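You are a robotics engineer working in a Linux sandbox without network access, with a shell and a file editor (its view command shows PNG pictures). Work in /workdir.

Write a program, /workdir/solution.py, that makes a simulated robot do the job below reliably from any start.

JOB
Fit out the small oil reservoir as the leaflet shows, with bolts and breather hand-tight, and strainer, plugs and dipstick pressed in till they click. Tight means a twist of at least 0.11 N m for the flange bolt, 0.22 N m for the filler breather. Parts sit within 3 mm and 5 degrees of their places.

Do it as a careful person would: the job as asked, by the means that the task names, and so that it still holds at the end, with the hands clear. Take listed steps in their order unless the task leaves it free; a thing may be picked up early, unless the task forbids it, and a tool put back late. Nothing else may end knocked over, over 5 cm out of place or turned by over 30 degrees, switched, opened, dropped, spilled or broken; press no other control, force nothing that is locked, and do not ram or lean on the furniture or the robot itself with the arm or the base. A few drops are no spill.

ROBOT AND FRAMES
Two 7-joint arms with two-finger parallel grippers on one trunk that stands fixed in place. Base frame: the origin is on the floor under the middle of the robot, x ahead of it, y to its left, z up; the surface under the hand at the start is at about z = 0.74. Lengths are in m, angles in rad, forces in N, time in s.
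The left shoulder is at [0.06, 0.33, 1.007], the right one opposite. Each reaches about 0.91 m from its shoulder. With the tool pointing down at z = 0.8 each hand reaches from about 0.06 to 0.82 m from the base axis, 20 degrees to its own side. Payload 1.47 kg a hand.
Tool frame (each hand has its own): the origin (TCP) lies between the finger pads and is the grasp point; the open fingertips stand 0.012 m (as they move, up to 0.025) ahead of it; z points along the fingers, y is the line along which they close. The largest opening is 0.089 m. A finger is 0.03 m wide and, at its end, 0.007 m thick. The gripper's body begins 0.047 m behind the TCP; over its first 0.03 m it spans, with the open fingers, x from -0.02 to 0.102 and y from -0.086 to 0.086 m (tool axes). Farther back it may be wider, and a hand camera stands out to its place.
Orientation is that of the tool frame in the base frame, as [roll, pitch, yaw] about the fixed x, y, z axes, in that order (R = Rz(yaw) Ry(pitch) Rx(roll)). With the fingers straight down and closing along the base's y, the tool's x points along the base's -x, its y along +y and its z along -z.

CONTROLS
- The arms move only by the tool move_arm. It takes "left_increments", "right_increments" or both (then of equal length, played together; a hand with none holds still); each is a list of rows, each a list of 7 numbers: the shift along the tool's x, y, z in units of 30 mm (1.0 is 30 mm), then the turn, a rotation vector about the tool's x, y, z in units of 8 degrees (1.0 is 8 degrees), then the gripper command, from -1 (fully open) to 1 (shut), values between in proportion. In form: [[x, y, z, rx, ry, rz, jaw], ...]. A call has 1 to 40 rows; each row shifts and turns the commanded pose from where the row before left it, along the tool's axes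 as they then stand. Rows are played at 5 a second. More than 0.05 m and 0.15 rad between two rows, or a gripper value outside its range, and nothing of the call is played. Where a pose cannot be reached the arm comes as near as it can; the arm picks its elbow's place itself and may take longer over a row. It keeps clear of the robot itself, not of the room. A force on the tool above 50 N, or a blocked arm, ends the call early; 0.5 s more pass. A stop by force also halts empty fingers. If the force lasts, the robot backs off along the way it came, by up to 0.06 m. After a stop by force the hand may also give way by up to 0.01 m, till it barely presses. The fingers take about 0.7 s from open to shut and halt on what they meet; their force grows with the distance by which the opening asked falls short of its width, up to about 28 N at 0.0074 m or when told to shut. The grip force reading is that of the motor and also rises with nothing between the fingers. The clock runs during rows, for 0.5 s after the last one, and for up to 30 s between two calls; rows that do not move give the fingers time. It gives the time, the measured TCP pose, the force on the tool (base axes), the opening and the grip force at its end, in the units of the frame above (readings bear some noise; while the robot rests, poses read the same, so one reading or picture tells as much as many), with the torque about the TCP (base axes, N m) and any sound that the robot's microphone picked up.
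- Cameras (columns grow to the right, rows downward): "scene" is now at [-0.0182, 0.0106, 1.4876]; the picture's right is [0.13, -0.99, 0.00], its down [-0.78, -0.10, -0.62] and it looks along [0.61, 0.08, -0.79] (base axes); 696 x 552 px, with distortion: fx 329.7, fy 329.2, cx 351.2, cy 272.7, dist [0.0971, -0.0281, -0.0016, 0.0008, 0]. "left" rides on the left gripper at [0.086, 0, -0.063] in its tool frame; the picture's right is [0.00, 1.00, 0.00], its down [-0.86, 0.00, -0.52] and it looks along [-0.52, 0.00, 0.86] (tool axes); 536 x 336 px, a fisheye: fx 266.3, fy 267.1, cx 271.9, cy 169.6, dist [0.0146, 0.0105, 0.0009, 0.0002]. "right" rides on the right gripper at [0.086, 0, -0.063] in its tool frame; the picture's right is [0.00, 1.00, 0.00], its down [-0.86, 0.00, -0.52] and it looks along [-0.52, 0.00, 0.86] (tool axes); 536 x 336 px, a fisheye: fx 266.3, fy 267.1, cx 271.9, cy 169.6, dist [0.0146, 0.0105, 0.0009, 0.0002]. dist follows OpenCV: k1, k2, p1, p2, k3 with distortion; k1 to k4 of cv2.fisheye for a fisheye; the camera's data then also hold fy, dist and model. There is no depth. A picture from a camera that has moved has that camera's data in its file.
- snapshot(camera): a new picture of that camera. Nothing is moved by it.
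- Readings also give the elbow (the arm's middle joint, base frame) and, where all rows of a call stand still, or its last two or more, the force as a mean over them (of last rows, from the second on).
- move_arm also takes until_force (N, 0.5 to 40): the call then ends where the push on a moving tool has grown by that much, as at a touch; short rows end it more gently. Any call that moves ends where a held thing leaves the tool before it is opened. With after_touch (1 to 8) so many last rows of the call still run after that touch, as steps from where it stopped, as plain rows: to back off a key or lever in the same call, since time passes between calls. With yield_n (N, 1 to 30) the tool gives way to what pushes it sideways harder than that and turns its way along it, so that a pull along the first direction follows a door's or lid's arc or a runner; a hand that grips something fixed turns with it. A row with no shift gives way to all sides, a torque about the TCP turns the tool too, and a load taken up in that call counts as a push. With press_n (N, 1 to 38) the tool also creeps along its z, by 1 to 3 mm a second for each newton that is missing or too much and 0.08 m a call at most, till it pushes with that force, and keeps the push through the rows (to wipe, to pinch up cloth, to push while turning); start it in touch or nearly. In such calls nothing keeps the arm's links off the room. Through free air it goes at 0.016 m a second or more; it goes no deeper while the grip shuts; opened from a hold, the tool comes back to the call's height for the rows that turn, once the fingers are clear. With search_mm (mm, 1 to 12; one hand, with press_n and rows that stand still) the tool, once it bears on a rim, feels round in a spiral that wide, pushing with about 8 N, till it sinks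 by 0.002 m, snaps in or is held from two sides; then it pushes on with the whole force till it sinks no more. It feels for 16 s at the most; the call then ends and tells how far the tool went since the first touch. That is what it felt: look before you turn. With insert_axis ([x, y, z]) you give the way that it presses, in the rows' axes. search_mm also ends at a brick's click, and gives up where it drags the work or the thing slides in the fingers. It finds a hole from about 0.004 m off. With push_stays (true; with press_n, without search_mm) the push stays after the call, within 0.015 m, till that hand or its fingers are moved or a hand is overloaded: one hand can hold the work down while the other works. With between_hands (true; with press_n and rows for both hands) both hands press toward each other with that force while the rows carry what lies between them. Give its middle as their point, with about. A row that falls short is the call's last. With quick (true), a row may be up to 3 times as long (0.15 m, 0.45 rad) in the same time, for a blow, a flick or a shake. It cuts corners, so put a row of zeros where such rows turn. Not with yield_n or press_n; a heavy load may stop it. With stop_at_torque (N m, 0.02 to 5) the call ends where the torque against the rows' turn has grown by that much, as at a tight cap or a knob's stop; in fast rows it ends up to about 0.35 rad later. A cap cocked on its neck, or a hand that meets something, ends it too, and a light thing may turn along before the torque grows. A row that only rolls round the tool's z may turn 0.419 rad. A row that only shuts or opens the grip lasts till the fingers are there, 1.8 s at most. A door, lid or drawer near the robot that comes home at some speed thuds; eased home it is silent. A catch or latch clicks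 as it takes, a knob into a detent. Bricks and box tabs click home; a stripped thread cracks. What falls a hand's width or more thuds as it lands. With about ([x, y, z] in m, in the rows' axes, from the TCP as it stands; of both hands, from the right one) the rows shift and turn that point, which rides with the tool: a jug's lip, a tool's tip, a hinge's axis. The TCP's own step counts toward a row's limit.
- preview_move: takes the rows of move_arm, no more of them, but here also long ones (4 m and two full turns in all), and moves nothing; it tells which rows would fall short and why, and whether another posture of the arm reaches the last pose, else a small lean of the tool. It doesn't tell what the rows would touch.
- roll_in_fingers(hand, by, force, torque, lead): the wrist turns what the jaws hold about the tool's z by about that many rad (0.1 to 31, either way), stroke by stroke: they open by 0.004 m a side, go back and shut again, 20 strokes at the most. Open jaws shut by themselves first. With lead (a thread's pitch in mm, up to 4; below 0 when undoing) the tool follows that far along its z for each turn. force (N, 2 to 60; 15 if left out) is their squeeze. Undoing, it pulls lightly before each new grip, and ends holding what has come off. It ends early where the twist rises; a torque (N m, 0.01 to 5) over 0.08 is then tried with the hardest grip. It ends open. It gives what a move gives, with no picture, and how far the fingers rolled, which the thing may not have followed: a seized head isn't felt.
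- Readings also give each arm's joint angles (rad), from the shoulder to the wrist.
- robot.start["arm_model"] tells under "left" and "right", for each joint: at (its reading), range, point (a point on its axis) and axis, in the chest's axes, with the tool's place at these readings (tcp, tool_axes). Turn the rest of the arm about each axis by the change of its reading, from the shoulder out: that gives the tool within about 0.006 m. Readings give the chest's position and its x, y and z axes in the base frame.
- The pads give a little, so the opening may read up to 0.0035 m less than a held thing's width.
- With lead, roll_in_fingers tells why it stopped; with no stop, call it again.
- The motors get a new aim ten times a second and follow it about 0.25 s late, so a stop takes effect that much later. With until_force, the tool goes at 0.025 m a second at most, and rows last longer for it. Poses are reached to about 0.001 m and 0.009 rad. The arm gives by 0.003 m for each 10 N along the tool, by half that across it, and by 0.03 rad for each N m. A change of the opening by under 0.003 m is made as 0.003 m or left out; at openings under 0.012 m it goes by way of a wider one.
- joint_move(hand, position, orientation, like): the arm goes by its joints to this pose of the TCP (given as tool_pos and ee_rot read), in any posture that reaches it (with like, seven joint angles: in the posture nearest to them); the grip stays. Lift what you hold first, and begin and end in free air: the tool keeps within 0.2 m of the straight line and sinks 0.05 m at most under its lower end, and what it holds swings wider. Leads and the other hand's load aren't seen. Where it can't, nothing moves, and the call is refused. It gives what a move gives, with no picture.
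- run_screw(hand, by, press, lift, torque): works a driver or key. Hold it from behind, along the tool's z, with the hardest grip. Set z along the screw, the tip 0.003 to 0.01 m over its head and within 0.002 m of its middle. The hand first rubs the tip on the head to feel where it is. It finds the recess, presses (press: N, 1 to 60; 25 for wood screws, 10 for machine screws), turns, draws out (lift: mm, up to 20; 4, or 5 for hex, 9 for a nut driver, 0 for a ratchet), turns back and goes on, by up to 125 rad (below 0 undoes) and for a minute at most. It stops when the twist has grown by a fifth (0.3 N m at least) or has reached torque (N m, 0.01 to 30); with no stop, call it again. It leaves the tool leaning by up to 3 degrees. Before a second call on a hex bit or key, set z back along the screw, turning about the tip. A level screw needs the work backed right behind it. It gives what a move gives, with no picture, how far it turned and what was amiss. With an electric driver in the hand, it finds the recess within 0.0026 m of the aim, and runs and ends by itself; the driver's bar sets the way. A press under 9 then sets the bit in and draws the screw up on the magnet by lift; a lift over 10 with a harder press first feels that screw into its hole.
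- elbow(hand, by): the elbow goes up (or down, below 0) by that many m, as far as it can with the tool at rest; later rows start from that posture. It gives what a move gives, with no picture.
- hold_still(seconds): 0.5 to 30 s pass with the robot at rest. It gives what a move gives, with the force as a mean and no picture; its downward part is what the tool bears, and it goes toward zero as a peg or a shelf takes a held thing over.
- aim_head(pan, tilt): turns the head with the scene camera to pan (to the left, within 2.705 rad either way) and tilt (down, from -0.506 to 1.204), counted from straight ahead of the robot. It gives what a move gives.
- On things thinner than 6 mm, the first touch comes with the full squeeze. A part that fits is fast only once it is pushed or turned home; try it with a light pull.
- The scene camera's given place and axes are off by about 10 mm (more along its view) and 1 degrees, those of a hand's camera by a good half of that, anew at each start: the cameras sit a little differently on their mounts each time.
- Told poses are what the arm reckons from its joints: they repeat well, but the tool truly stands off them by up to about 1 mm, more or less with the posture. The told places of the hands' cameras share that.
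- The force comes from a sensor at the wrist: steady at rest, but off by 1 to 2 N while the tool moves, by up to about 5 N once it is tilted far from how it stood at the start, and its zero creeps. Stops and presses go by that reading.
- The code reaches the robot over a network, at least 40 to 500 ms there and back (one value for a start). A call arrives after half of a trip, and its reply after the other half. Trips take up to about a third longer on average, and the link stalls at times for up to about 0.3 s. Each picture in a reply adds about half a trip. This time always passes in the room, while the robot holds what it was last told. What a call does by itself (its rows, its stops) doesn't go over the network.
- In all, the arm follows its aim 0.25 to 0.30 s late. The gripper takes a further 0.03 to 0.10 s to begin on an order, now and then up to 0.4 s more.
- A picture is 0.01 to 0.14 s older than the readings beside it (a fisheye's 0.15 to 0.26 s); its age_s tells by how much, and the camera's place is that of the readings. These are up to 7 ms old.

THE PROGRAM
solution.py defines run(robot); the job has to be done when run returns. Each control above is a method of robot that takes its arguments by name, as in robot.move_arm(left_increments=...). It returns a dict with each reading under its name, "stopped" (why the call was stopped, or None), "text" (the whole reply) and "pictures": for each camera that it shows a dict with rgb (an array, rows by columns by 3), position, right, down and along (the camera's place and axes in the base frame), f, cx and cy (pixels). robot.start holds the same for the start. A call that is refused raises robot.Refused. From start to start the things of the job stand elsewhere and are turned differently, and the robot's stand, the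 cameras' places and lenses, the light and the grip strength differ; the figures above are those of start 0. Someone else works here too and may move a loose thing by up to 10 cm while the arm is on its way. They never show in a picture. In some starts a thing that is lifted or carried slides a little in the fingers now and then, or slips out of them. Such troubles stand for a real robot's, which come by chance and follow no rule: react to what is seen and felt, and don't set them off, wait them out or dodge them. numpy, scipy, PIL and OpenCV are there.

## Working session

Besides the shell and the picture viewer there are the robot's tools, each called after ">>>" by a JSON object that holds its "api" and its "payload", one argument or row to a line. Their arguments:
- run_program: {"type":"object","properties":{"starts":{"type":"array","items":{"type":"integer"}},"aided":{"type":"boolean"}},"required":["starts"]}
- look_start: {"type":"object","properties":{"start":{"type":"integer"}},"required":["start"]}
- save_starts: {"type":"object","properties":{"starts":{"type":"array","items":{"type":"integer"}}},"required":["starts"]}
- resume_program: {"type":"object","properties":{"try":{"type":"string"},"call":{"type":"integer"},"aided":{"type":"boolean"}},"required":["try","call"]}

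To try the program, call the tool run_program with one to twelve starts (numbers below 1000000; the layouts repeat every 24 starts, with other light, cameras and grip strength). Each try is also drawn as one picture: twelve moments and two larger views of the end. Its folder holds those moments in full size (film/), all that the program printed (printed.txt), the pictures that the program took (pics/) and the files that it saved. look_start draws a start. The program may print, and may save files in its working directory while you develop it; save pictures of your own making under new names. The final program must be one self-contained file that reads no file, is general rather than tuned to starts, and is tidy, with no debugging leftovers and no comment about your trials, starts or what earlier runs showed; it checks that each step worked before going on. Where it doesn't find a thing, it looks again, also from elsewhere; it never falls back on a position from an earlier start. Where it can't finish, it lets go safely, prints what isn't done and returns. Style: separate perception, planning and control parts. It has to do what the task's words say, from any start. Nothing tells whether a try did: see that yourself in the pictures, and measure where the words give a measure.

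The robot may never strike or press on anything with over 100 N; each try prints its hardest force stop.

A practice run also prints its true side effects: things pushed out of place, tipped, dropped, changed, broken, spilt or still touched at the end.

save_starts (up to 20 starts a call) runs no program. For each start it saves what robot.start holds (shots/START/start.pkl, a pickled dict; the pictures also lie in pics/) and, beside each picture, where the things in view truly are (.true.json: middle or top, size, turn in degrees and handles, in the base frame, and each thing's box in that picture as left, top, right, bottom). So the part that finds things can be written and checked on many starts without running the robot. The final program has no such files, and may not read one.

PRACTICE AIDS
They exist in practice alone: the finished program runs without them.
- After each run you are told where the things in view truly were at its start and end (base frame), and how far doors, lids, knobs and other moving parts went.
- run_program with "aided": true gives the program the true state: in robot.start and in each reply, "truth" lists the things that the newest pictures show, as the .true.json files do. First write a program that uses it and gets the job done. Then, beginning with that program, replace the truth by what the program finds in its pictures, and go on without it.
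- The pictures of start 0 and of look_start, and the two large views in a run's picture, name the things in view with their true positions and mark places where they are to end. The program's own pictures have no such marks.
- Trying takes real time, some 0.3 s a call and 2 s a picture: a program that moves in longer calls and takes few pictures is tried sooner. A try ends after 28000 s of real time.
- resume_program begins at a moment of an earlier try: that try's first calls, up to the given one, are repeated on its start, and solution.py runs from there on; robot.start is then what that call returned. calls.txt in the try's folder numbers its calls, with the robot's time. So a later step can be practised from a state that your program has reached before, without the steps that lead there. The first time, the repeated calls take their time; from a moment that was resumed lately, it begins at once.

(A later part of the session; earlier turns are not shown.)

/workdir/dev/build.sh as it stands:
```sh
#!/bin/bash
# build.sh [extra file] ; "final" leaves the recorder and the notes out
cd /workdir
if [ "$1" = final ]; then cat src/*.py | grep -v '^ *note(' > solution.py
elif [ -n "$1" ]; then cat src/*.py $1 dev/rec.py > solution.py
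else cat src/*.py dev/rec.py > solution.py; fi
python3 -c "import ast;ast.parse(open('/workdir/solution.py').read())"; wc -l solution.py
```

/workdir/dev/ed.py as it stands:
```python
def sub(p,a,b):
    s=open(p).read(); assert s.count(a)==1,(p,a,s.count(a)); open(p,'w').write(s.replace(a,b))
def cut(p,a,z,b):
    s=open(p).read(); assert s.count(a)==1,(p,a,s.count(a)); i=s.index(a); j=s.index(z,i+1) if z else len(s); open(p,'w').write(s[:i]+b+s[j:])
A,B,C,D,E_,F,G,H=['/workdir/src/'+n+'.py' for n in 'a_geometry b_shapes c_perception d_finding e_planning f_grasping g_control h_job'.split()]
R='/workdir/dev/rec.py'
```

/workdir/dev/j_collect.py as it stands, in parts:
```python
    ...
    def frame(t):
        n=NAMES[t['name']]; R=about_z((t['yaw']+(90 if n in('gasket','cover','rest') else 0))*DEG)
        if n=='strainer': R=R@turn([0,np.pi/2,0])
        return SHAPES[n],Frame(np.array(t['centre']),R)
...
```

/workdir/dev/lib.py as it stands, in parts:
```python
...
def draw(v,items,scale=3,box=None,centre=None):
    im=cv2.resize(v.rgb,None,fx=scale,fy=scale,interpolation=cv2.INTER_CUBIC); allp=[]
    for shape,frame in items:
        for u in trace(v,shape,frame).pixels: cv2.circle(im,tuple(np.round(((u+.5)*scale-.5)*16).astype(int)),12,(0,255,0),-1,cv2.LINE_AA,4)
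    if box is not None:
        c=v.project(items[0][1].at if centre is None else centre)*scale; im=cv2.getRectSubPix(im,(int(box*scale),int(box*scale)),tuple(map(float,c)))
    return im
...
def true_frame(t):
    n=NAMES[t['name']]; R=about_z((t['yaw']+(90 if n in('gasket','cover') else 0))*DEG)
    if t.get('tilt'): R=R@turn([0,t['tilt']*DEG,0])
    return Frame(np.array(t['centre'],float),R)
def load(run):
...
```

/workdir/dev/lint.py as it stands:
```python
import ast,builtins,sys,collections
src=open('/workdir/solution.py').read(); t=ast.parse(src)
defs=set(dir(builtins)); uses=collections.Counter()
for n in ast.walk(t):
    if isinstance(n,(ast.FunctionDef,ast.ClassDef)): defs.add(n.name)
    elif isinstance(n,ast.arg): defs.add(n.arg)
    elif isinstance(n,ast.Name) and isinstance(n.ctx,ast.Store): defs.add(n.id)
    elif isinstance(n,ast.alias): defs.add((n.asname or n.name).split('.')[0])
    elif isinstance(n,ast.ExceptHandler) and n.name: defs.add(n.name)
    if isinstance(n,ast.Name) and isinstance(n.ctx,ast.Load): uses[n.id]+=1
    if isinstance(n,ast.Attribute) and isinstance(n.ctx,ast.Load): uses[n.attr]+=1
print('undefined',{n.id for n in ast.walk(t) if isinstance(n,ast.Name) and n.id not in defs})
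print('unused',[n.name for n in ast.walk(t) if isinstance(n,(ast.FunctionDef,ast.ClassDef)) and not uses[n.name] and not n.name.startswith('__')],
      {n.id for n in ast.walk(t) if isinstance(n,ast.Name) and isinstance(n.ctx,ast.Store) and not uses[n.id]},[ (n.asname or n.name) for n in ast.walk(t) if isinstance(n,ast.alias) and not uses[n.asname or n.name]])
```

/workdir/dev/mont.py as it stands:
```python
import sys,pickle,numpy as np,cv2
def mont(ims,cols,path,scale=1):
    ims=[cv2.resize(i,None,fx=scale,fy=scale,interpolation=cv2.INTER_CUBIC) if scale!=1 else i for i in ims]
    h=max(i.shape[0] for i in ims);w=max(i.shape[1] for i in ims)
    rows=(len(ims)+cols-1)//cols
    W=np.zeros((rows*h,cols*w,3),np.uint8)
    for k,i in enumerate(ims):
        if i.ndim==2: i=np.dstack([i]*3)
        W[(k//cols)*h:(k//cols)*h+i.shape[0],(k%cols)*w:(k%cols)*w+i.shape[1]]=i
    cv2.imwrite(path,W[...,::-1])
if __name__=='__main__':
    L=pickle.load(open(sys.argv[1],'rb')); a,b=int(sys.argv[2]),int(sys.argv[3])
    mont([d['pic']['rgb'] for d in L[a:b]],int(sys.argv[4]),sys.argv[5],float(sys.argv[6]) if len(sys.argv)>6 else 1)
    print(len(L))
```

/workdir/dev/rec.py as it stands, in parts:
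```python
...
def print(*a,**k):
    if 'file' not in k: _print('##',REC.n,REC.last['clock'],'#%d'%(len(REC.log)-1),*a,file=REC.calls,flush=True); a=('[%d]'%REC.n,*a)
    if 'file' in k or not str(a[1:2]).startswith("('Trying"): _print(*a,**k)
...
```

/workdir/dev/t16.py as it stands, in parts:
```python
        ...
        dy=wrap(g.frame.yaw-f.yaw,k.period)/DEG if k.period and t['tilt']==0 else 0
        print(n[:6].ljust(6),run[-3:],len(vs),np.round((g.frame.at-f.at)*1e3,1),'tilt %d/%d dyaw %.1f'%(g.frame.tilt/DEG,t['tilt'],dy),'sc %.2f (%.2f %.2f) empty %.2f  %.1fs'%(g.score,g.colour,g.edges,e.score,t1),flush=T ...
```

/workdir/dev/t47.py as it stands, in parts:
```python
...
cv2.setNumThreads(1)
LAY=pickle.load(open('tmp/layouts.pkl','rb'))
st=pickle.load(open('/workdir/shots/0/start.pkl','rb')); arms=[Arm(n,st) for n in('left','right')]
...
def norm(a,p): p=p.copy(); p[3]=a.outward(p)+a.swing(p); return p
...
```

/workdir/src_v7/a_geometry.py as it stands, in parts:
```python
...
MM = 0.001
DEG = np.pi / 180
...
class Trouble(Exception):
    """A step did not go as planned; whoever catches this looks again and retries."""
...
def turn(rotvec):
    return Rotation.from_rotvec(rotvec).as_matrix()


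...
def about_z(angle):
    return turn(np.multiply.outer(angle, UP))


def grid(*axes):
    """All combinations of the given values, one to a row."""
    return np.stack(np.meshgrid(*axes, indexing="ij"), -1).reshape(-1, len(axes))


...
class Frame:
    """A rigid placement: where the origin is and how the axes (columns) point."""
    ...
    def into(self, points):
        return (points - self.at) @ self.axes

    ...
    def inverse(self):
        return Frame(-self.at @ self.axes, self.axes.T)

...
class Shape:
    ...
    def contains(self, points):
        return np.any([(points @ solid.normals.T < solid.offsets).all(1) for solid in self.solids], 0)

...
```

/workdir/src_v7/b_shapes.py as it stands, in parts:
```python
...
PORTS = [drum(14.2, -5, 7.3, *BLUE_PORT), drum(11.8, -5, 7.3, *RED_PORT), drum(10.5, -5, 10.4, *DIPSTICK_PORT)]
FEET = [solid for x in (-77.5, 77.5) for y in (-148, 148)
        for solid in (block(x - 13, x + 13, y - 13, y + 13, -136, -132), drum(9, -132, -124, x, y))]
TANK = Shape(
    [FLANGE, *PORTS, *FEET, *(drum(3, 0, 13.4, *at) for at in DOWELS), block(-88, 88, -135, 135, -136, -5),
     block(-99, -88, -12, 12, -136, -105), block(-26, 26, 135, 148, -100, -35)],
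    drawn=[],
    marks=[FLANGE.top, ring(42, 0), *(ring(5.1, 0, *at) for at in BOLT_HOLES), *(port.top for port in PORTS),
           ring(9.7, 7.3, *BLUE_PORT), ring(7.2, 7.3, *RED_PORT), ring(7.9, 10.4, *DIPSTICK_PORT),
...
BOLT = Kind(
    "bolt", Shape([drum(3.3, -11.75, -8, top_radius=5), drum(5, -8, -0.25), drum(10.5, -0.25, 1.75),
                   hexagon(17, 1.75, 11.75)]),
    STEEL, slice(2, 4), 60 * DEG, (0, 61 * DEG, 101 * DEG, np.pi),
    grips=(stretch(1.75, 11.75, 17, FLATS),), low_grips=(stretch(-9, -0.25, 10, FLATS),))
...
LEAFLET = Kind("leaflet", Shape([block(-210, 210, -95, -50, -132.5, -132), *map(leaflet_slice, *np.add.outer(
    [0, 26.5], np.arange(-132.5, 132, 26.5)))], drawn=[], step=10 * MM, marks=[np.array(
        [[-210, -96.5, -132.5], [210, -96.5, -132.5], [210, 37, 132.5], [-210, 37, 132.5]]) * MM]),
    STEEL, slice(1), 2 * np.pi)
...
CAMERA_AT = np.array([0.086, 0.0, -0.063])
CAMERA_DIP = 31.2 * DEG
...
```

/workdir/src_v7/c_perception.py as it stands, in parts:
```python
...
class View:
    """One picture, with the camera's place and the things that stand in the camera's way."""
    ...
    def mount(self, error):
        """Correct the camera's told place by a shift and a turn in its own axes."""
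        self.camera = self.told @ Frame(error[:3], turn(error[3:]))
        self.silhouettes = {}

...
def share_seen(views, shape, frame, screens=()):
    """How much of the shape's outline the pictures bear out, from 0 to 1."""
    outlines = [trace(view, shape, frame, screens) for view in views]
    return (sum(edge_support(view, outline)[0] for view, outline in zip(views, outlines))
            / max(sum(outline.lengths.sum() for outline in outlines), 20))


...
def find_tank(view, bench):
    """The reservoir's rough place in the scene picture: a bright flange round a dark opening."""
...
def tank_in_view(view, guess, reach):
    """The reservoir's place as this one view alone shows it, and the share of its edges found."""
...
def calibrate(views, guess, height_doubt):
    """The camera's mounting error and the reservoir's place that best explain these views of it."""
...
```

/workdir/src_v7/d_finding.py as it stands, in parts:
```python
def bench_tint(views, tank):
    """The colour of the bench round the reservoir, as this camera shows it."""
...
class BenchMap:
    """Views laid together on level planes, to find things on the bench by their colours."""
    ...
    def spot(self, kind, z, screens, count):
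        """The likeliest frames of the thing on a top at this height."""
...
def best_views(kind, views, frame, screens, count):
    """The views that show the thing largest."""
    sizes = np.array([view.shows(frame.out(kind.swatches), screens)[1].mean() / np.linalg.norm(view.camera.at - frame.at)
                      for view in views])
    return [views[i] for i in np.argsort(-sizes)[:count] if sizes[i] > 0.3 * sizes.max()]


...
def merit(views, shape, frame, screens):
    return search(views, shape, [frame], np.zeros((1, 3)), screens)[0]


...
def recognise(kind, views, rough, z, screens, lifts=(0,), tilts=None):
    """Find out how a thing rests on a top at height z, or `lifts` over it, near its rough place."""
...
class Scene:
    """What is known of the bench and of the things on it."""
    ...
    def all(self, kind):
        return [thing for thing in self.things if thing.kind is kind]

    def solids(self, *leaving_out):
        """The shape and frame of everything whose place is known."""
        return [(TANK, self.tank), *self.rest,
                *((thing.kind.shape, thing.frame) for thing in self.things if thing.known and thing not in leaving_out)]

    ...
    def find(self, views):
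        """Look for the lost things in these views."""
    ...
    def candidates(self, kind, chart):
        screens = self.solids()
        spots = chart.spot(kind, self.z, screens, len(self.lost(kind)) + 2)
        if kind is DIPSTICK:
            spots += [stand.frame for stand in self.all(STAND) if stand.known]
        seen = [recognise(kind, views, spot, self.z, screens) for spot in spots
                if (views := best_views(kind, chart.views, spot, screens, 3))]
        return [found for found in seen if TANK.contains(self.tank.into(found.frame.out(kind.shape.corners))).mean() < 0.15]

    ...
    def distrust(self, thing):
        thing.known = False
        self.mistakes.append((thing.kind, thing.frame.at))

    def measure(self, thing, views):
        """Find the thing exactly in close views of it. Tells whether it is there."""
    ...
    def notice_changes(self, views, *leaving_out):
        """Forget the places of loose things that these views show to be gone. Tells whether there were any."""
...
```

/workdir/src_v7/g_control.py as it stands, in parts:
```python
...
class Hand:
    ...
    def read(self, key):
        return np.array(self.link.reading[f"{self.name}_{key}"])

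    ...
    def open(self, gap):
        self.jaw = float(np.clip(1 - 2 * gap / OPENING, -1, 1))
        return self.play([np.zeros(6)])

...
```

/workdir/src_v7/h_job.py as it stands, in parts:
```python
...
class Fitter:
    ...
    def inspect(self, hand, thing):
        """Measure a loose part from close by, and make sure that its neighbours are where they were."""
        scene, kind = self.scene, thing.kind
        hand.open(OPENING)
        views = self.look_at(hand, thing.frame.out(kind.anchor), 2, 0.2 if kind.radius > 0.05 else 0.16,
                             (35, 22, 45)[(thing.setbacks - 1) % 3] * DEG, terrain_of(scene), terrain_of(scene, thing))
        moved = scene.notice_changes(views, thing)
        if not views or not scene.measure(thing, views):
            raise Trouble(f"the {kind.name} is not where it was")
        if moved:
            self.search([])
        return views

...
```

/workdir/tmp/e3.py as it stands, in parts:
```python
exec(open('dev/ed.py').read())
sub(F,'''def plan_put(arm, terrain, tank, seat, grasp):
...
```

```bash
cd /workdir && ls -d runs/*start119 runs/*start143 runs/*start23 2>/dev/null; cat dev/t24.py dev/lib.py; export OMP_NUM_THREADS=1; python3 dev/t28.py 0 $(ls -d runs/*start119 runs/*start143)
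```

```text
runs/016_start119
runs/025_start143
exec(open('dev/lib.py').read())
def survey(run):
    L=pickle.load(open(run+'/log.pkl','rb'))
    k=next(i for i,d in enumerate(L) if d.get('things'))
    V=[mkview(d,d.get('mount',np.zeros(6))) for d in L[:k]]
    for v,d in zip(V,L): v.d=d; v.bench_tint=d.get('bench_tint',(0,0))
    T={}
    for v in V:
        for t in v.d['truth'] or []:
            n=NAMES.get(t['name'])
            if n and not any(k_[0]==n and np.linalg.norm(np.array(k_[1])-t['centre'])<.005 for k_ in T): T[n,tuple(t['centre'])]=t
    tank=V[-1].d['tank']
    return V[-8:],Frame(tank[0],about_z(tank[1])),T,V
if __name__=='__main__':
    run=sys.argv[1]
    V,tank,T,A=survey(run); sc=Scene(tank); sc.find(V)
    print(tank.at,sc.outline,[v.bench_tint for v in V[::4]]); print(list(T))
    ims=[]
    for v in V:
        im=draw(v,[(t.kind.shape,t.frame) for t in sc.things if t.known],scale=1.5)
        rim=sample_lines(sc.outline,np.roll(sc.outline,-1,0),.005)[0]
        for u in v.project(rim): cv2.circle(im,tuple(np.round(u*1.5).astype(int)),1,(255,0,0),-1)
        ims.append(im)
    cv2.imwrite('/workdir/tmp/a.png',np.vstack([np.hstack(ims[i:i+2]) for i in (0,2,4,6)])[...,::-1])
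import sys,glob,pickle,time,json
sys.path.insert(0,'/workdir/dev')
from mont import mont
for _f in sorted(glob.glob('/workdir/src/*.py')): exec(compile(open(_f).read(),_f,'exec'))
np.set_printoptions(precision=4,suppress=True,linewidth=200)
def mkview(d,mount=np.zeros(6)):
    h=d['cam']
    if d['pic']['rgb'].ndim<3: d['pic']['rgb']=cv2.imdecode(d['pic']['rgb'],1)
    if h=='scene': return View(d['pic'])
    st=d['state']; v=View(d['pic'],Frame(np.array(st[h+'_tool_pos']),Rotation.from_euler('xyz',st[h+'_ee_rot']).as_matrix()),st[h+'_finger_gap'],mount); v.d=d; return v
def draw(v,items,scale=3,box=None,centre=None):
    im=cv2.resize(v.rgb,None,fx=scale,fy=scale,interpolation=cv2.INTER_CUBIC); allp=[]
    for shape,frame in items:
        for u in trace(v,shape,frame).pixels: cv2.circle(im,tuple(np.round(((u+.5)*scale-.5)*16).astype(int)),12,(0,255,0),-1,cv2.LINE_AA,4)
    if box is not None:
        c=v.project(items[0][1].at if centre is None else centre)*scale; im=cv2.getRectSubPix(im,(int(box*scale),int(box*scale)),tuple(map(float,c)))
    return im
NAMES={'suction strainer':'strainer','cork gasket':'gasket','cover plate':'cover','flange bolt':'bolt','filler screen':'screen','filler breather':'breather','blue port plug':'blue plug','red port plug':'red plug','dipstick':'dipstick','dipstick stand':'stand','bolt holder':'holder','gasket rest':'rest','leaflet':'leaflet'}
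def true_frame(t):
    n=NAMES[t['name']]; R=about_z((t['yaw']+(90 if n in('gasket','cover') else 0))*DEG)
    if t.get('tilt'): R=R@turn([0,t['tilt']*DEG,0])
    return Frame(np.array(t['centre'],float),R)
def load(run):
    L=pickle.load(open(run+'/log.pkl','rb'))
    V=[]
    for d in L:
        v=mkview(d,L[0][d['cam']][0] if d['cam']!='scene' else np.zeros(6)); v.d=d; v.tag=d['tag']; v.cam=d['cam']; V.append(v)
    tanks={h:Frame(L[0][h][1],about_z(L[0][h][2])) for h in('left','right')}
    for h in tanks:
        bt=bench_tint([v for v in V if v.cam==h and v.tag=='tank'],tanks[h])
        for v in V:
            if v.cam==h: v.bench_tint=bt
    return V,tanks
def closes(run):
    V,tanks=load(run); G={}
    for v in V:
        if v.tag.startswith('close'): G.setdefault(v.tag,[]).append(v)
    for tag,vs in G.items():
        w=tag.split(); n=' '.join(w[1:-2]); c=np.array(list(map(float,w[-2:])))
        T=[t for t in vs[-1].d['truth'] if NAMES.get(t['name'])==n]
        if not T: continue
        t=min(T,key=lambda t:np.linalg.norm(t['centre'][:2]-c))
        if np.linalg.norm(t['centre'][:2]-c)<.01: yield n,t,vs,tanks[vs[0].cam]
RUNS=sorted(glob.glob('/workdir/runs/016_*'))
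KINDS={'strainer':STRAINER,'gasket':GASKET,'cover':COVER,'bolt':BOLT,'screen':SCREEN,'breather':BREATHER,'blue plug':BLUE_PLUG,'red plug':RED_PLUG,'dipstick':DIPSTICK,'stand':STAND,'holder':HOLDER,'rest':REST,'leaflet':LEAFLET}
SHAPES={k:v.shape for k,v in KINDS.items()}
def layout(s):
    """a Scene filled from the truth of a saved start"""
    st=pickle.load(open(f'/workdir/shots/{s}/start.pkl','rb')); T={}
    for f in glob.glob(f'/workdir/shots/{s}/pics/*.true.json'):
        for t in json.load(open(f))['things']: T[t['name'],tuple(t['centre'])]=t
    for r in RUNS:
        if int(r.split('start')[1])%24==s:
            L=pickle.load(open(r+'/log.pkl','rb')); T={}
            for d in L[:14]:
                for t in d['truth']: T[t['name'],tuple(np.round(t['centre'],2)) if 'bolt' in t['name'] else 0]=t
    T=list(T.values()); rough=find_tank(View(st['pictures']['scene']),.74)[0].at
    h=[np.array(t['centre'])+[.12,.295,.125] for t in T if t['name']=='bolt holder'][0]
    at=h if np.linalg.norm(h-rough)<.03 else np.r_[np.round((rough[0]-.02)/.05)*.05+.02,np.round((rough[1]+.01)/.05)*.05-.01,.876]
    sc=Scene(Frame(at))
    for t in T:
        k=KINDS[NAMES[t['name']]]; free=[x for x in sc.all(k) if not x.known]
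        if free: sc.record(free[0],true_frame(t))
    return st,sc
def load2(run):
    L=pickle.load(open(run+'/log.pkl','rb')); V=[]
    for i,d in enumerate(L):
        v=mkview(d,d.get('mount',np.zeros(6))); v.d=d; v.tag=d['tag']; v.cam=d['cam']; v.bench_tint=d.get('bench_tint',(0,0)); v.i=i; V.append(v)
    return V
KN={**KINDS,'dipstick stand':STAND}
def scene_at(v):
    sc=Scene(Frame(v.d['tank'][0],about_z(v.d['tank'][1]))); used=[]
    seats=[s for st in LEAFLET_STEPS for s in st]
    for n,at,ax,known in v.d['things']:
        t=[x for x in sc.all(KN[n]) if x.frame is None][0]; t.frame=Frame(at,ax); t.known=known
        for s in seats:
            if known and s.kind is t.kind and np.linalg.norm(sc.tank.out(s.home)-at)<.006: t.seat=s; t.done=True
    if 'rest' in v.d and v.d['rest']: sc.rest=[(REST.shape,Frame(*v.d['rest']))]
    return sc
def truth_near(v,name,at):
    T=[t for t in v.d['truth'] if NAMES.get(t['name'])==name]
    return min(T,key=lambda t:np.linalg.norm(t['centre']-at)) if T else None
def note(*a,**k): passTraceback (most recent call last):
  File "/workdir/dev/t28.py", line 31, in <module>
    t0=time.time(); V,tank,T,A=survey(run); V=A[9:17]; expose(A[1:17],lvl); sc=Scene(tank); sc.find(V)
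                               ~~~~~~^^^^^
  File "<string>", line 4, in survey
StopIteration
```

```bash
cd /workdir && export OMP_NUM_THREADS=1; python3 dev/t28.py 0 runs/025_start143; grep -n "##" runs/025_start143/trace.txt | grep -v stroke | grep -i bolt | cut -c1-200 | head -30
cat > dev/t52.py <<'E'
# replay the survey of an unaided run from its pictures
exec(open('dev/lib.py').read())
cv2.setNumThreads(1)
CAMR=np.array([[0,1,0],[-0.86,0,-0.52],[-0.52,0,0.86]]).T
CAMF=Frame(CAMERA_AT,turn([0,-CAMERA_DIP,0])@about_z(np.pi/2))
def pics(run):
    out=[]
    for f in sorted(glob.glob(run+'/pics/*.png'),key=lambda f:int(f.split('/')[-1].split('_')[0])):
        d=json.load(open(f[:-3]+'json')); d['rgb']=cv2.imread(f)[...,::-1].copy(); n,h=f.split('/')[-1][:-4].split('_')
        v=View(d)
        if h!='scene': v=View(d,v.told@CAMF.inverse())
        v.n=int(n); v.h=h; out.append(v)
    return out
def bearings(run):
    V=[v for v in pics(run) if v.n]; rough=find_tank(V[0],.74)[0]; tanks={}
    for h in('left','right'):
        W=[v for v in V if v.h==h]; tank=rough; good=[]
        for k,v in enumerate(W):
            v.tank,s=tank_in_view(v,tank,.01 if good else .04)
            if s>.55:
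                good.append(v); m,tank=calibrate(good,rough,1*MM)
                for w in W: w.mount(m)
            if len(good)==4: break
        bt=bench_tint(good,tank)
        for w in W: w.bench_tint=bt
        tanks[h]=tank; last=v.n
    return [v for v in V if v.n>last],tank
if __name__=='__main__':
    V,tank=bearings(sys.argv[1]); sc=Scene(tank); sc.find(V[:8]); print(tank.at,[v.n for v in V[:8]])
    for t in sc.things: print(t.kind.name,t.known and (t.frame.at,round(t.frame.tilt/DEG)))
    for t in sc.all(BOLT): t.known=False
    chart=BenchMap(V[:8],sc.outline); screens=sc.solids()
    for s in chart.spot(BOLT,sc.z,screens,8):
        vs=best_views(BOLT,V[:8],s,screens,3); f=recognise(BOLT,vs,s,sc.z,screens); print(s.at,f.frame.at,round(f.frame.tilt/DEG),'%.2f %.2f'%(f.colour,f.edges),TANK.contains(tank.into(f.frame.out(BOLT.shape.corners))).mean())
    ims=[draw(v,[(TANK,tank)],scale=1.5) for v in V[4:8]]
    cv2.imwrite('tmp/a.png',np.vstack([np.hstack(ims[i:i+2]) for i in (0,2)])[...,::-1])
E
python3 dev/t52.py runs/029_start311
```

```text
143 41s ['bolt [4, 6, 0]', 'bolt [-43, 25, -3]']
222:## 191 441.3 #40 measured bolt 0.946 0.493
231:## 199 464.4 #43 plan bolt left 5.0 0.682 True True 0.687 err [0.1, 0.2, 0.1] tilt 180/180
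342:## 307 677.7 #66 measured bolt 0.727 0.501
343:## 307 677.7 #66 plan bolt right 0.0 0.384 False True 0.304 err [-0.0, 1.2, -0.2] tilt 0/0
358:## 320 704.1 #69 in hand bolt [-0.34, 0.16, 0.93] [-0.0, -0.12, 0.64] 0.449 err [-1.3, -0.5, -1.0] tilt 0/0
371:## 329 715.7 #70 on seat bolt 0.978 0.621 [0.0, -1.0, 5.0] err [-0.1, 0.0, -0.2] tilt 0/0
438:## 380 834.5 #73 measured bolt 0.742 0.453
439:## 380 834.5 #73 plan bolt right 5.0 0.736 False True 0.406 err [-0.1, 0.8, -0.1] tilt 0/0
456:## 395 868.6 #76 in hand bolt [0.01, 0.37, 0.79] [0.1, 0.2, -1.0] 0.568 err [-0.6, -0.7, -0.5] tilt 0/1
469:## 404 883.2 #77 on seat bolt 0.941 0.564 [0.6, 1.1, 4.3] err [0.1, 1.3, -0.9] tilt 0/0
562:## 478 1031.2 #80 measured bolt 0.744 0.418
563:## 478 1031.2 #80 Trying again: no way to take the bolt was found.
587:## 501 1079.8 #85 measured bolt 0.915 0.468
588:## 501 1079.8 #85 plan bolt left 0.0 0.523 True True 1.467 err [0.3, -0.2, -0.5] tilt 180/180
620:## 530 1148.1 #90 in hand bolt [-0.7, 0.2, 1.3] [0.08, 0.01, -0.29] 0.617 err [-0.9, -0.8, -1.7] tilt 0/0
631:## 537 1161.0 #91 on seat bolt 0.933 0.61 [1.2, 0.2, 3.6] err [1.4, 0.0, -1.6] tilt 0/0
765:## 648 1345.8 #94 measured bolt 0.856 0.53
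766:## 648 1345.8 #94 plan bolt right -10.0 2.054 False True 0.513 err [-0.1, 0.6, -0.6] tilt 0/0
781:## 661 1376.9 #97 in hand bolt [-0.23, 0.39, -0.81] [0.2, -0.1, 1.2] 0.433 err [-0.3, 0.1, -0.1] tilt 0/2
793:## 669 1387.3 #98 on seat bolt 0.885 0.621 [-0.1, -1.0, 3.7] err [0.5, -0.4, -1.5] tilt 0/0
[ 0.6698 -0.0604  0.8748] [63, 66, 70, 74, 83, 86, 90, 93]
leaflet (array([0.9449, 0.3011, 0.8714]), 0)
gasket (array([0.7   , 0.2735, 0.7573]), 0)
cover (array([0.5116, 0.0813, 0.7519]), 0)
holder (array([ 0.5444, -0.3576,  0.7501]), 0)
dipstick stand False
dipstick (array([ 0.7019, -0.2896,  0.8065]), 0)
strainer (array([0.5566, 0.2414, 0.7614]), 90)
breather (array([ 0.5175, -0.1536,  0.7613]), 0)
screen (array([ 0.4556, -0.3429,  0.7562]), 0)
blue plug (array([ 0.7244, -0.4374,  0.7509]), 0)
red plug (array([ 0.5887, -0.4599,  0.7512]), 0)
bolt (array([ 0.4676, -0.4117,  0.7505]), 0)
bolt (array([ 0.4599, -0.2575,  0.7502]), 180)
bolt (array([0.5142, 0.2205, 0.75  ]), 0)
bolt False
[ 0.4542 -0.258   0.7507] [ 0.4599 -0.2575  0.7502] 180 0.74 0.45 0.0
[ 0.4678 -0.4064  0.7494] [ 0.4676 -0.4117  0.7505] 0 0.86 0.49 0.0
[0.5135 0.23   0.7507] [0.5142 0.2205 0.75  ] 0 0.45 0.52 0.0
[ 0.6319 -0.3611  0.7481] [ 0.6367 -0.3543  0.7487] 60 0.43 0.26 0.0
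[ 0.7578 -0.226   0.7494] [ 0.742  -0.2188  0.7474] 60 0.51 0.32 0.15584415584415584
[ 0.4539 -0.41    0.7505] [ 0.4616 -0.4069  0.7473] 59 0.62 0.34 0.0
[0.6239 0.1223 0.7494] [0.6307 0.1237 0.7476] 61 0.43 0.14 0.0
[0.5958 0.122  0.7505] [0.585  0.1211 0.7507] 98 0.44 0.31 0.0
```

View /workdir/tmp/a.png

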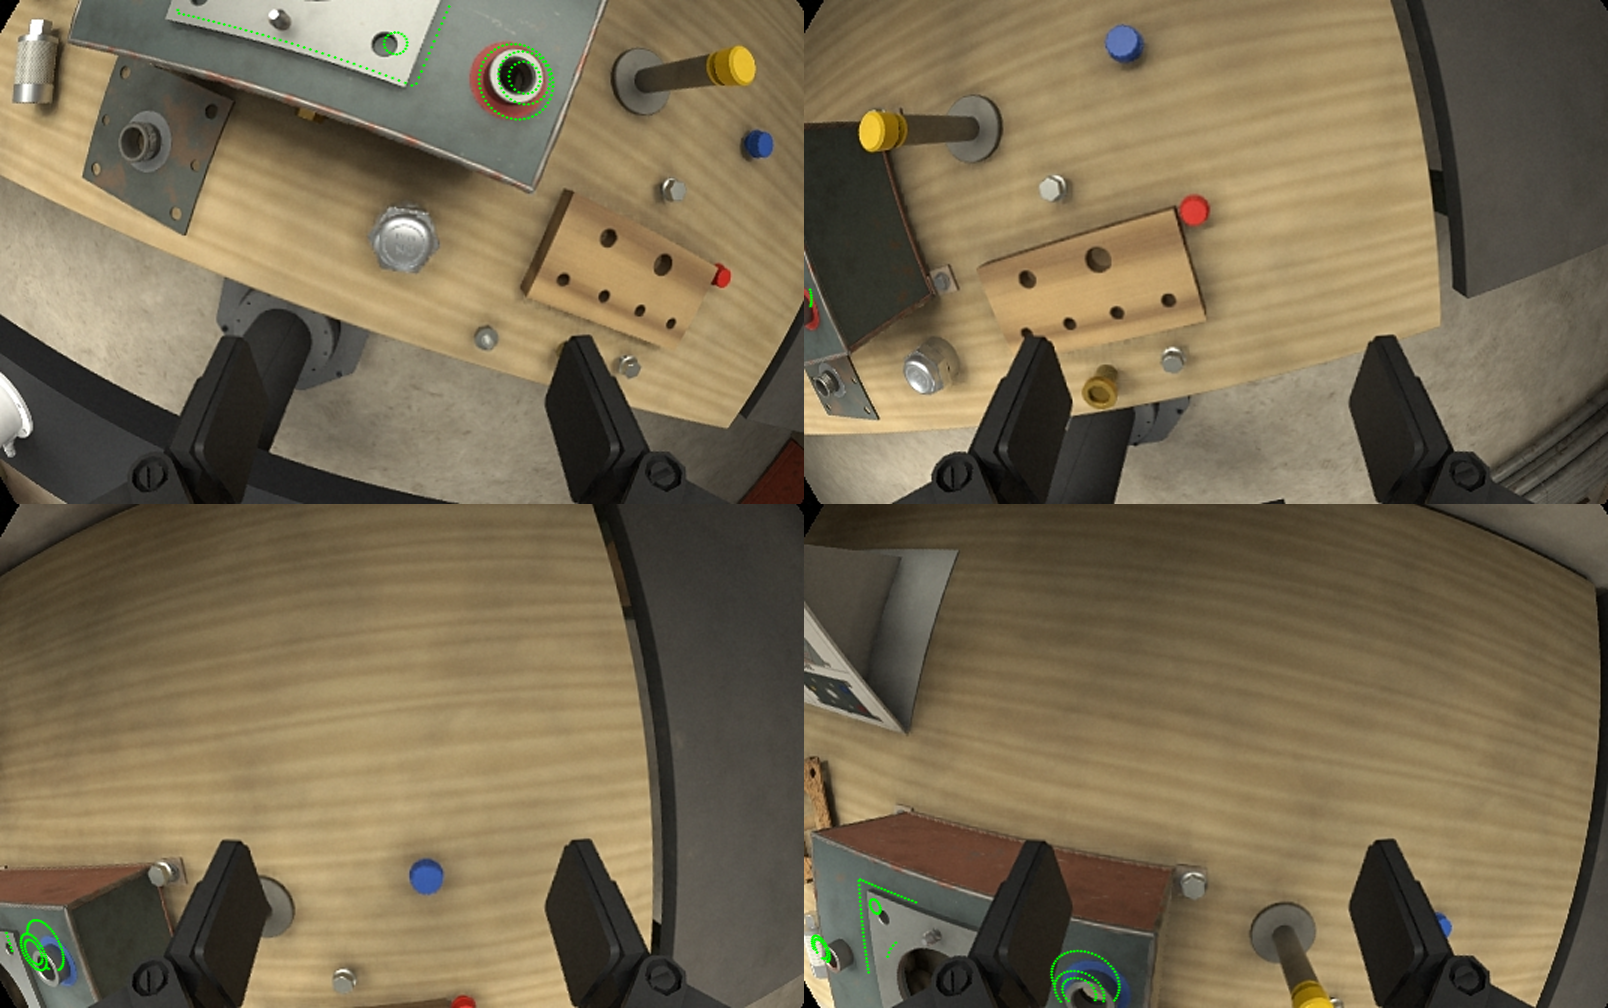

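```bash
cd /workdir && dev/build.sh
```

```text
2441 solution.py
```

```bash
cd /workdir && export OMP_NUM_THREADS=1; python3 - <<'E'
exec(open('dev/ed.py').read())
sub('dev/t52.py',"for w in W: w.mount(m)\n            if len(good)==4: break\n","for w in W[k+1:]: w.mount(m)\n            if len(good)==4: break\n        for w in W: w.mount(m)\n")
E
python3 dev/t52.py runs/029_start311
```

```text
[ 0.6699 -0.0607  0.8756] [63, 66, 70, 74, 83, 86, 90, 93]
leaflet (array([1.0287, 0.1806, 0.8721]), 0)
gasket (array([0.7063, 0.2596, 0.754 ]), 0)
cover (array([0.5133, 0.0831, 0.7523]), 0)
holder (array([ 0.5498, -0.3554,  0.7502]), 0)
dipstick stand (array([ 0.7109, -0.295 ,  0.789 ]), 0)
dipstick (array([ 0.7085, -0.2943,  0.8069]), 0)
strainer (array([0.5562, 0.2385, 0.7597]), 90)
breather (array([ 0.5139, -0.1562,  0.7623]), 0)
screen (array([ 0.4608, -0.3382,  0.7565]), 0)
blue plug (array([ 0.7256, -0.4419,  0.751 ]), 0)
red plug (array([ 0.591 , -0.4582,  0.7515]), 0)
bolt (array([ 0.4717, -0.4073,  0.7517]), 0)
bolt (array([ 0.4508, -0.257 ,  0.7486]), 60)
bolt (array([ 0.637 , -0.3581,  0.7516]), 0)
bolt (array([0.8644, 0.3624, 0.7513]), 0)
[ 0.4506 -0.2522  0.7515] [ 0.4508 -0.257   0.7486] 60 0.87 0.43 0.0
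[ 0.4742 -0.4042  0.7502] [ 0.4717 -0.4073  0.7517] 0 0.83 0.47 0.0
[ 0.6402 -0.3542  0.7515] [ 0.637  -0.3581  0.7516] 0 0.80 0.44 0.0
[0.8659 0.3438 0.7502] [0.8665 0.3331 0.7515] 98 0.96 0.31 0.0
[0.8586 0.3578 0.7515] [0.8644 0.3624 0.7513] 0 0.97 0.31 0.0
[0.8639 0.3298 0.7502] [0.8656 0.3262 0.7509] 101 0.89 0.33 0.0
[0.8818 0.4993 0.7489] [0.8765 0.5003 0.7489] 59 0.98 0.28 0.0
[1.0042 0.0778 0.7515] [1.0123 0.0787 0.7485] 60 0.92 0.35 0.0
```

>>> {"api": "run_program", "payload": {
  "starts": [311],
  "aided": true
}}

```text
start 311: the program ran to its end; ended at 1584 s after 795 calls; force stops 0; side effects: none; picture: runs/030_start311/film.png
truly, at the start (base frame, m): cork gasket middle [0.706, 0.26, 0.755], turned -68.0 degrees; cover plate middle [0.514, 0.083, 0.753], turned -7.0 degrees; filler screen middle [0.463, -0.338, 0.758], turned -111.0 degrees; suction strainer middle [0.557, 0.238, 0.761], turned 12.0 degrees; flange bolt middle [0.753, -0.212, 0.764], turned -105.0 degrees; flange bolt middle [0.472, -0.407, 0.752], turned 66.0 degrees; flange bolt middle [0.453, -0.255, 0.752], turned 2.0 degrees; flange bolt middle [0.637, -0.358, 0.752], turned -68.0 degrees; filler breather middle [0.516, -0.155, 0.763], turned 102.0 degrees; red port plug middle [0.59, -0.459, 0.752], turned -35.0 degrees; blue port plug middle [0.726, -0.442, 0.752], turned -178.0 degrees; dipstick middle [0.71, -0.295, 0.808], turned -63.0 degrees
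truly, at the end (base frame, m): cork gasket middle [0.67, -0.06, 0.877], turned -90.0 degrees; cover plate middle [0.67, -0.06, 0.892], turned -90.0 degrees; filler screen middle [0.67, -0.06, 0.895], turned -81.0 degrees; suction strainer middle [0.67, -0.06, 0.832], turned 90.0 degrees; flange bolt middle [0.721, -0.107, 0.882], turned -101.0 degrees; flange bolt middle [0.619, -0.013, 0.882], turned 112.0 degrees; flange bolt middle [0.721, -0.013, 0.882], turned -25.0 degrees; flange bolt middle [0.619, -0.107, 0.882], turned -53.0 degrees; filler breather middle [0.67, -0.06, 0.916], turned 82.0 degrees; red port plug middle [0.626, -0.164, 0.886], turned -5.0 degrees; blue port plug middle [0.714, -0.164, 0.886], turned -148.0 degrees; dipstick middle [0.67, 0.044, 0.854], turned -32.0 degrees
[795] All parts are fitted.
[795] cpu 151 pictures 113
```

```bash
cd /workdir && export OMP_NUM_THREADS=1; grep "##" runs/030_start311/trace.txt | grep -v stroke | grep -i "bolt\|Trying" | cut -c1-160; cat > dev/t53.py <<'E'
# survey of unaided runs against the true layouts
__name__='x'; exec(open('dev/t52.py').read())
import os
LAY=pickle.load(open('tmp/layouts.pkl','rb'))
def cached(run):
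    f='tmp/sv_%s.pkl'%run.split('/')[-1]
    V=[v for v in pics(run) if v.n]
    if not os.path.exists(f):
        W,tank=bearings(run); pickle.dump(({v.n:(v.camera.at,v.camera.axes,v.bench_tint) for v in W},tank.at,tank.axes),open(f,'wb'))
    M,at,ax=pickle.load(open(f,'rb')); V=[v for v in V if v.n in M]
    for v in V: v.camera=Frame(*M[v.n][:2]); v.bench_tint=M[v.n][2]
    return V,Frame(at,ax)
def score(sc,T):
    out=[]
    for t in sc.things:
        n=t.kind.name.replace('dipstick stand','stand')
        if not t.known: out.append('no '+n); continue
        c=[x for x in T if NAMES.get(x['name'])==n]
        if not c: out.append('?'+n); continue
        x=min(c,key=lambda x:np.linalg.norm(x['centre']-t.frame.at)); e=(t.frame.at-x['centre'])*1e3
        if np.linalg.norm(e)>8: out.append('%s %s'%(n,np.round(e).astype(int).tolist()))
    return out
if sys.argv[0].endswith('t53.py'):
  for run in sys.argv[1:]:
    t0=time.time(); V,tank=cached(run); sc=Scene(tank); sc.find(V[:8]); T=LAY[int(run.split('start')[1])%24][1]
    print(run[-3:],'%.0fs'%(time.time()-t0),score(sc,T),flush=True)
E
(python3 dev/t53.py runs/029_start30[0-5] > tmp/o1 2>&1 &  python3 dev/t53.py runs/029_start30[6-9] runs/029_start31? > tmp/o2 2>&1; wait); cat tmp/o1 tmp/o2; python3 -c "
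import pickle
L=pickle.load(open('tmp/layouts.pkl','rb'))
for k in range(24): print(k,L[k][0][0][:2].round(2),[(t['centre'],t['yaw']) for t in L[k][1] if t['name']=='leaflet'])"
```

```text
## 244 512.3 #54 measured bolt 0.95 0.464
## 244 512.3 #54 plan bolt right 0.0 0.492 True True 1.644 err [0.2, 0.4, -0.0] tilt 180/180
## 276 587.0 #59 in hand bolt [-0.72, -0.06, 0.79] [-0.5, -0.1, 1.8] 0.577 err [-0.6, 0.5, -1.7] tilt 0/1
## 285 598.7 #60 on seat bolt 0.991 0.723 [-1.1, 0.9, 0.9] err [-1.4, 0.2, -4.9] tilt 0/0
## 401 779.5 #63 measured bolt 0.769 0.499
## 401 779.5 #63 plan bolt right 0.0 0.382 False True 0.308 err [-0.5, 0.7, -0.2] tilt 0/0
## 413 804.3 #66 in hand bolt [0.03, -0.24, 0.43] [-0.01, 0.37, 0.74] 0.457 err [0.3, 0.5, -0.1] tilt 0/1
## 421 814.5 #67 on seat bolt 0.949 0.658 [-1.3, -0.8, 2.6] err [-1.1, -1.3, -2.9] tilt 0/0
## 457 901.6 #70 measured bolt 0.77 0.559
## 457 901.6 #70 plan bolt right 0.0 0.375 False True 0.304 err [-0.1, 0.5, -0.2] tilt 0/0
## 472 926.5 #73 in hand bolt [-0.02, -0.44, 0.73] [-0.0, 0.37, -0.18] 0.435 err [-0.3, 0.2, -0.7] tilt 0/1
## 480 936.5 #74 on seat bolt 0.981 0.605 [-1.1, -0.1, 4.2] err [-1.0, -0.2, -1.2] tilt 0/0
## 536 1071.7 #77 measured bolt 0.892 0.57
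## 536 1071.7 #77 plan bolt right -10.0 2.206 False True 0.539 err [-0.2, -0.5, 0.0] tilt 0/0
## 549 1100.7 #80 in hand bolt [-0.4, -0.35, 0.17] [-0.12, 0.24, -0.67] 0.565 err [-0.1, 0.1, 0.1] tilt 0/1
## 558 1111.7 #81 on seat bolt 0.915 0.574 [0.6, 1.1, 3.5] err [0.3, 0.8, -1.9] tilt 0/0
300 51s []
301 49s []
302 47s []
303 56s []
304 57s []
305 50s []
306 50s []
307 48s ['bolt [-174, 27, 0]']
308 48s []
309 51s []
310 48s []
311 50s ['leaflet [83, -110, -1]', 'bolt [111, 574, -13]']
0 [0.62 0.09] [([0.915, 0.428, 0.873], -92.0)]
1 [ 0.57 -0.06] [([0.873, 0.231, 0.873], -81.0)]
2 [ 0.47 -0.01] [([0.756, 0.315, 0.873], -82.0)]
3 [ 0.62 -0.01] [([0.948, 0.338, 0.873], -97.0)]
4 [ 0.62 -0.01] [([0.889, 0.233, 0.873], -90.0)]
5 [ 0.62 -0.06] [([0.915, 0.269, 0.873], -84.0)]
6 [0.57 0.19] [([0.881, 0.544, 0.873], -102.0)]
7 [0.62 0.04] [([0.896, 0.295, 0.873], -93.0)]
8 [ 0.57 -0.01] [([0.87, 0.343, 0.873], -94.0)]
9 [0.52 0.14] [([0.847, 0.375, 0.873], -89.0)]
10 [0.62 0.04] [([0.871, 0.327, 0.873], -91.0)]
11 [ 0.67 -0.01] [([0.982, 0.328, 0.873], -87.0)]
12 [0.57 0.04] [([0.852, 0.294, 0.873], -90.0)]
13 [ 0.62 -0.01] [([0.891, 0.345, 0.873], -89.0)]
14 [ 0.47 -0.01] [([0.781, 0.313, 0.873], -78.0)]
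15 [ 0.57 -0.11] [([0.892, 0.24, 0.873], -90.0)]
16 [0.62 0.04] [([0.885, 0.347, 0.873], -80.0)]
17 [ 0.67 -0.06] [([0.924, 0.233, 0.873], -84.0)]
18 [ 0.47 -0.01] [([0.77, 0.274, 0.873], -84.0)]
19 [ 0.47 -0.01] [([0.788, 0.259, 0.873], -79.0)]
20 [0.52 0.04] [([0.807, 0.351, 0.873], -96.0)]
21 [0.62 0.04] [([0.91, 0.365, 0.873], -75.0)]
22 [ 0.47 -0.11] [([0.736, 0.137, 0.873], -85.0)]
23 [ 0.67 -0.06] [([0.946, 0.291, 0.873], -95.0)]
```

```bash
cd /workdir && export OMP_NUM_THREADS=1; cat > dev/t54.py <<'E'
exec(open('dev/t53.py').read())
run=sys.argv[1]; V,tank=cached(run); sc=Scene(tank); V=V[:8]; chart=BenchMap(V,sc.outline); screens=sc.solids()
T=true_frame([t for t in LAY[int(run.split('start')[1])%24][1] if t['name']=='leaflet'][0]); F=[]
for s in chart.spot(LEAFLET,sc.z,screens,3)+[T]:
    vs=best_views(LEAFLET,V,s,screens,3); f=recognise(LEAFLET,vs,s,sc.z,screens); print(s.at,round(s.yaw/DEG),[v.n for v in vs],f.frame.at,round(f.frame.yaw/DEG),'%.2f %.2f'%(f.colour,f.edges), 'all %.2f'%share_seen(V,LEAFLET.shape,f.frame,screens),merit(V,LEAFLET.shape,f.frame,screens)); F.append(f.frame)
ims=[draw(v,[(LEAFLET.shape,F[0])],scale=1.5) for v in V[:4]]
cv2.imwrite('tmp/a.png',np.vstack([np.hstack(ims[i:i+2]) for i in (0,2)])[...,::-1])
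E
python3 dev/t54.py runs/029_start311
```

```text
[0.8    0.3041 0.8721] 85 [70, 74] [0.9468 0.2885 0.8717] -95 0.88 0.59 all 0.60 447.7089129984204
[0.81   0.4181 0.8721] 85 [70, 74] [0.9558 0.3866 0.8717] -95 0.80 0.45 all 0.46 221.19878153797129
[0.9588 0.2724 0.8721] 80 [74, 93] [1.0287 0.1806 0.8721] -176 0.66 0.80 all 0.21 -21.384136261641856
[0.946 0.291 0.873] -95 [70, 74] [0.9468 0.2885 0.8717] -95 0.88 0.59 all 0.60 445.16303563396684
```

View /workdir/tmp/a.png

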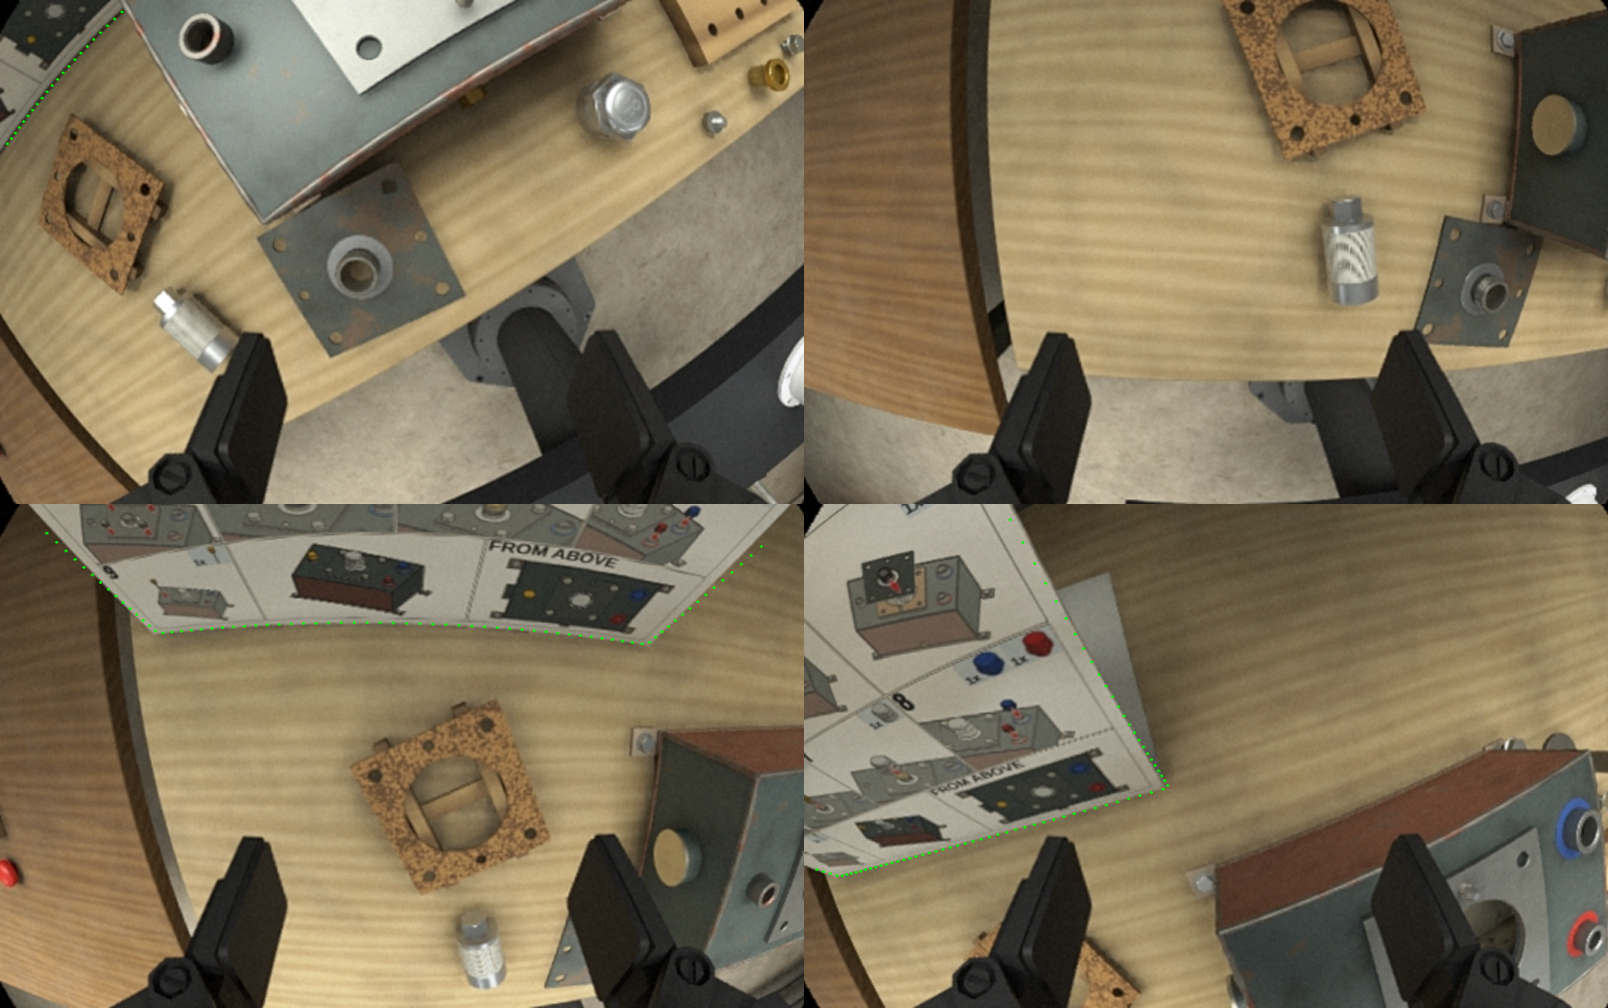

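```bash
cd /workdir && export OMP_NUM_THREADS=1; python3 - <<'E'
exec(open('dev/ed.py').read())
cut(D,"        seen = [recognise(kind, views, spot, self.z, screens) for spot in spots","        return [found for found in seen if TANK",
'''        seen = []
        for spot in spots:
            by_foot = np.linalg.norm(np.abs(self.tank.into(spot.at)[:2]) - FOOT * MM) < 0.03
            if views := chart.views if kind is LEAFLET else best_views(kind, chart.views, spot, screens, 3):
                seen.append(recognise(kind, views, spot, self.z, screens, (0, 12 * MM) if by_foot else (0,)))
''')
sub(B,'''FEET = [solid for x in (-77.5, 77.5) for y in (-148, 148)
''','''FOOT = np.array([77.5, 148])
FEET = [solid for x, y in grid([-1, 1], [-1, 1]) * FOOT
''')
sub(H,'''        moved = scene.notice_changes(views, thing)
        if not views or not scene.measure(thing, views):
''','''        if not views:
            scene.distrust(thing)
            raise Trouble(f"there is no close view of the {kind.name}")
        moved = scene.notice_changes(views, thing)
        if not scene.measure(thing, views):
''')
E
(python3 dev/t53.py runs/029_start30[0-5] > tmp/o1 2>&1 &  python3 dev/t53.py runs/029_start30[6-9] runs/029_start31? > tmp/o2 2>&1; wait); cat tmp/o1 tmp/o2; python3 dev/lint.py
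```

```text
300 46s []
301 43s ['leaflet [1, 35, 1]']
302 49s []
303 50s []
304 49s []
305 42s []
306 45s []
307 43s ['bolt [-174, 27, 0]']
308 50s []
309 51s []
310 40s []
311 43s ['leaflet [4, 34, -3]', 'bolt [260, 294, -15]']
undefined set()
unused [] {'_'} []
```

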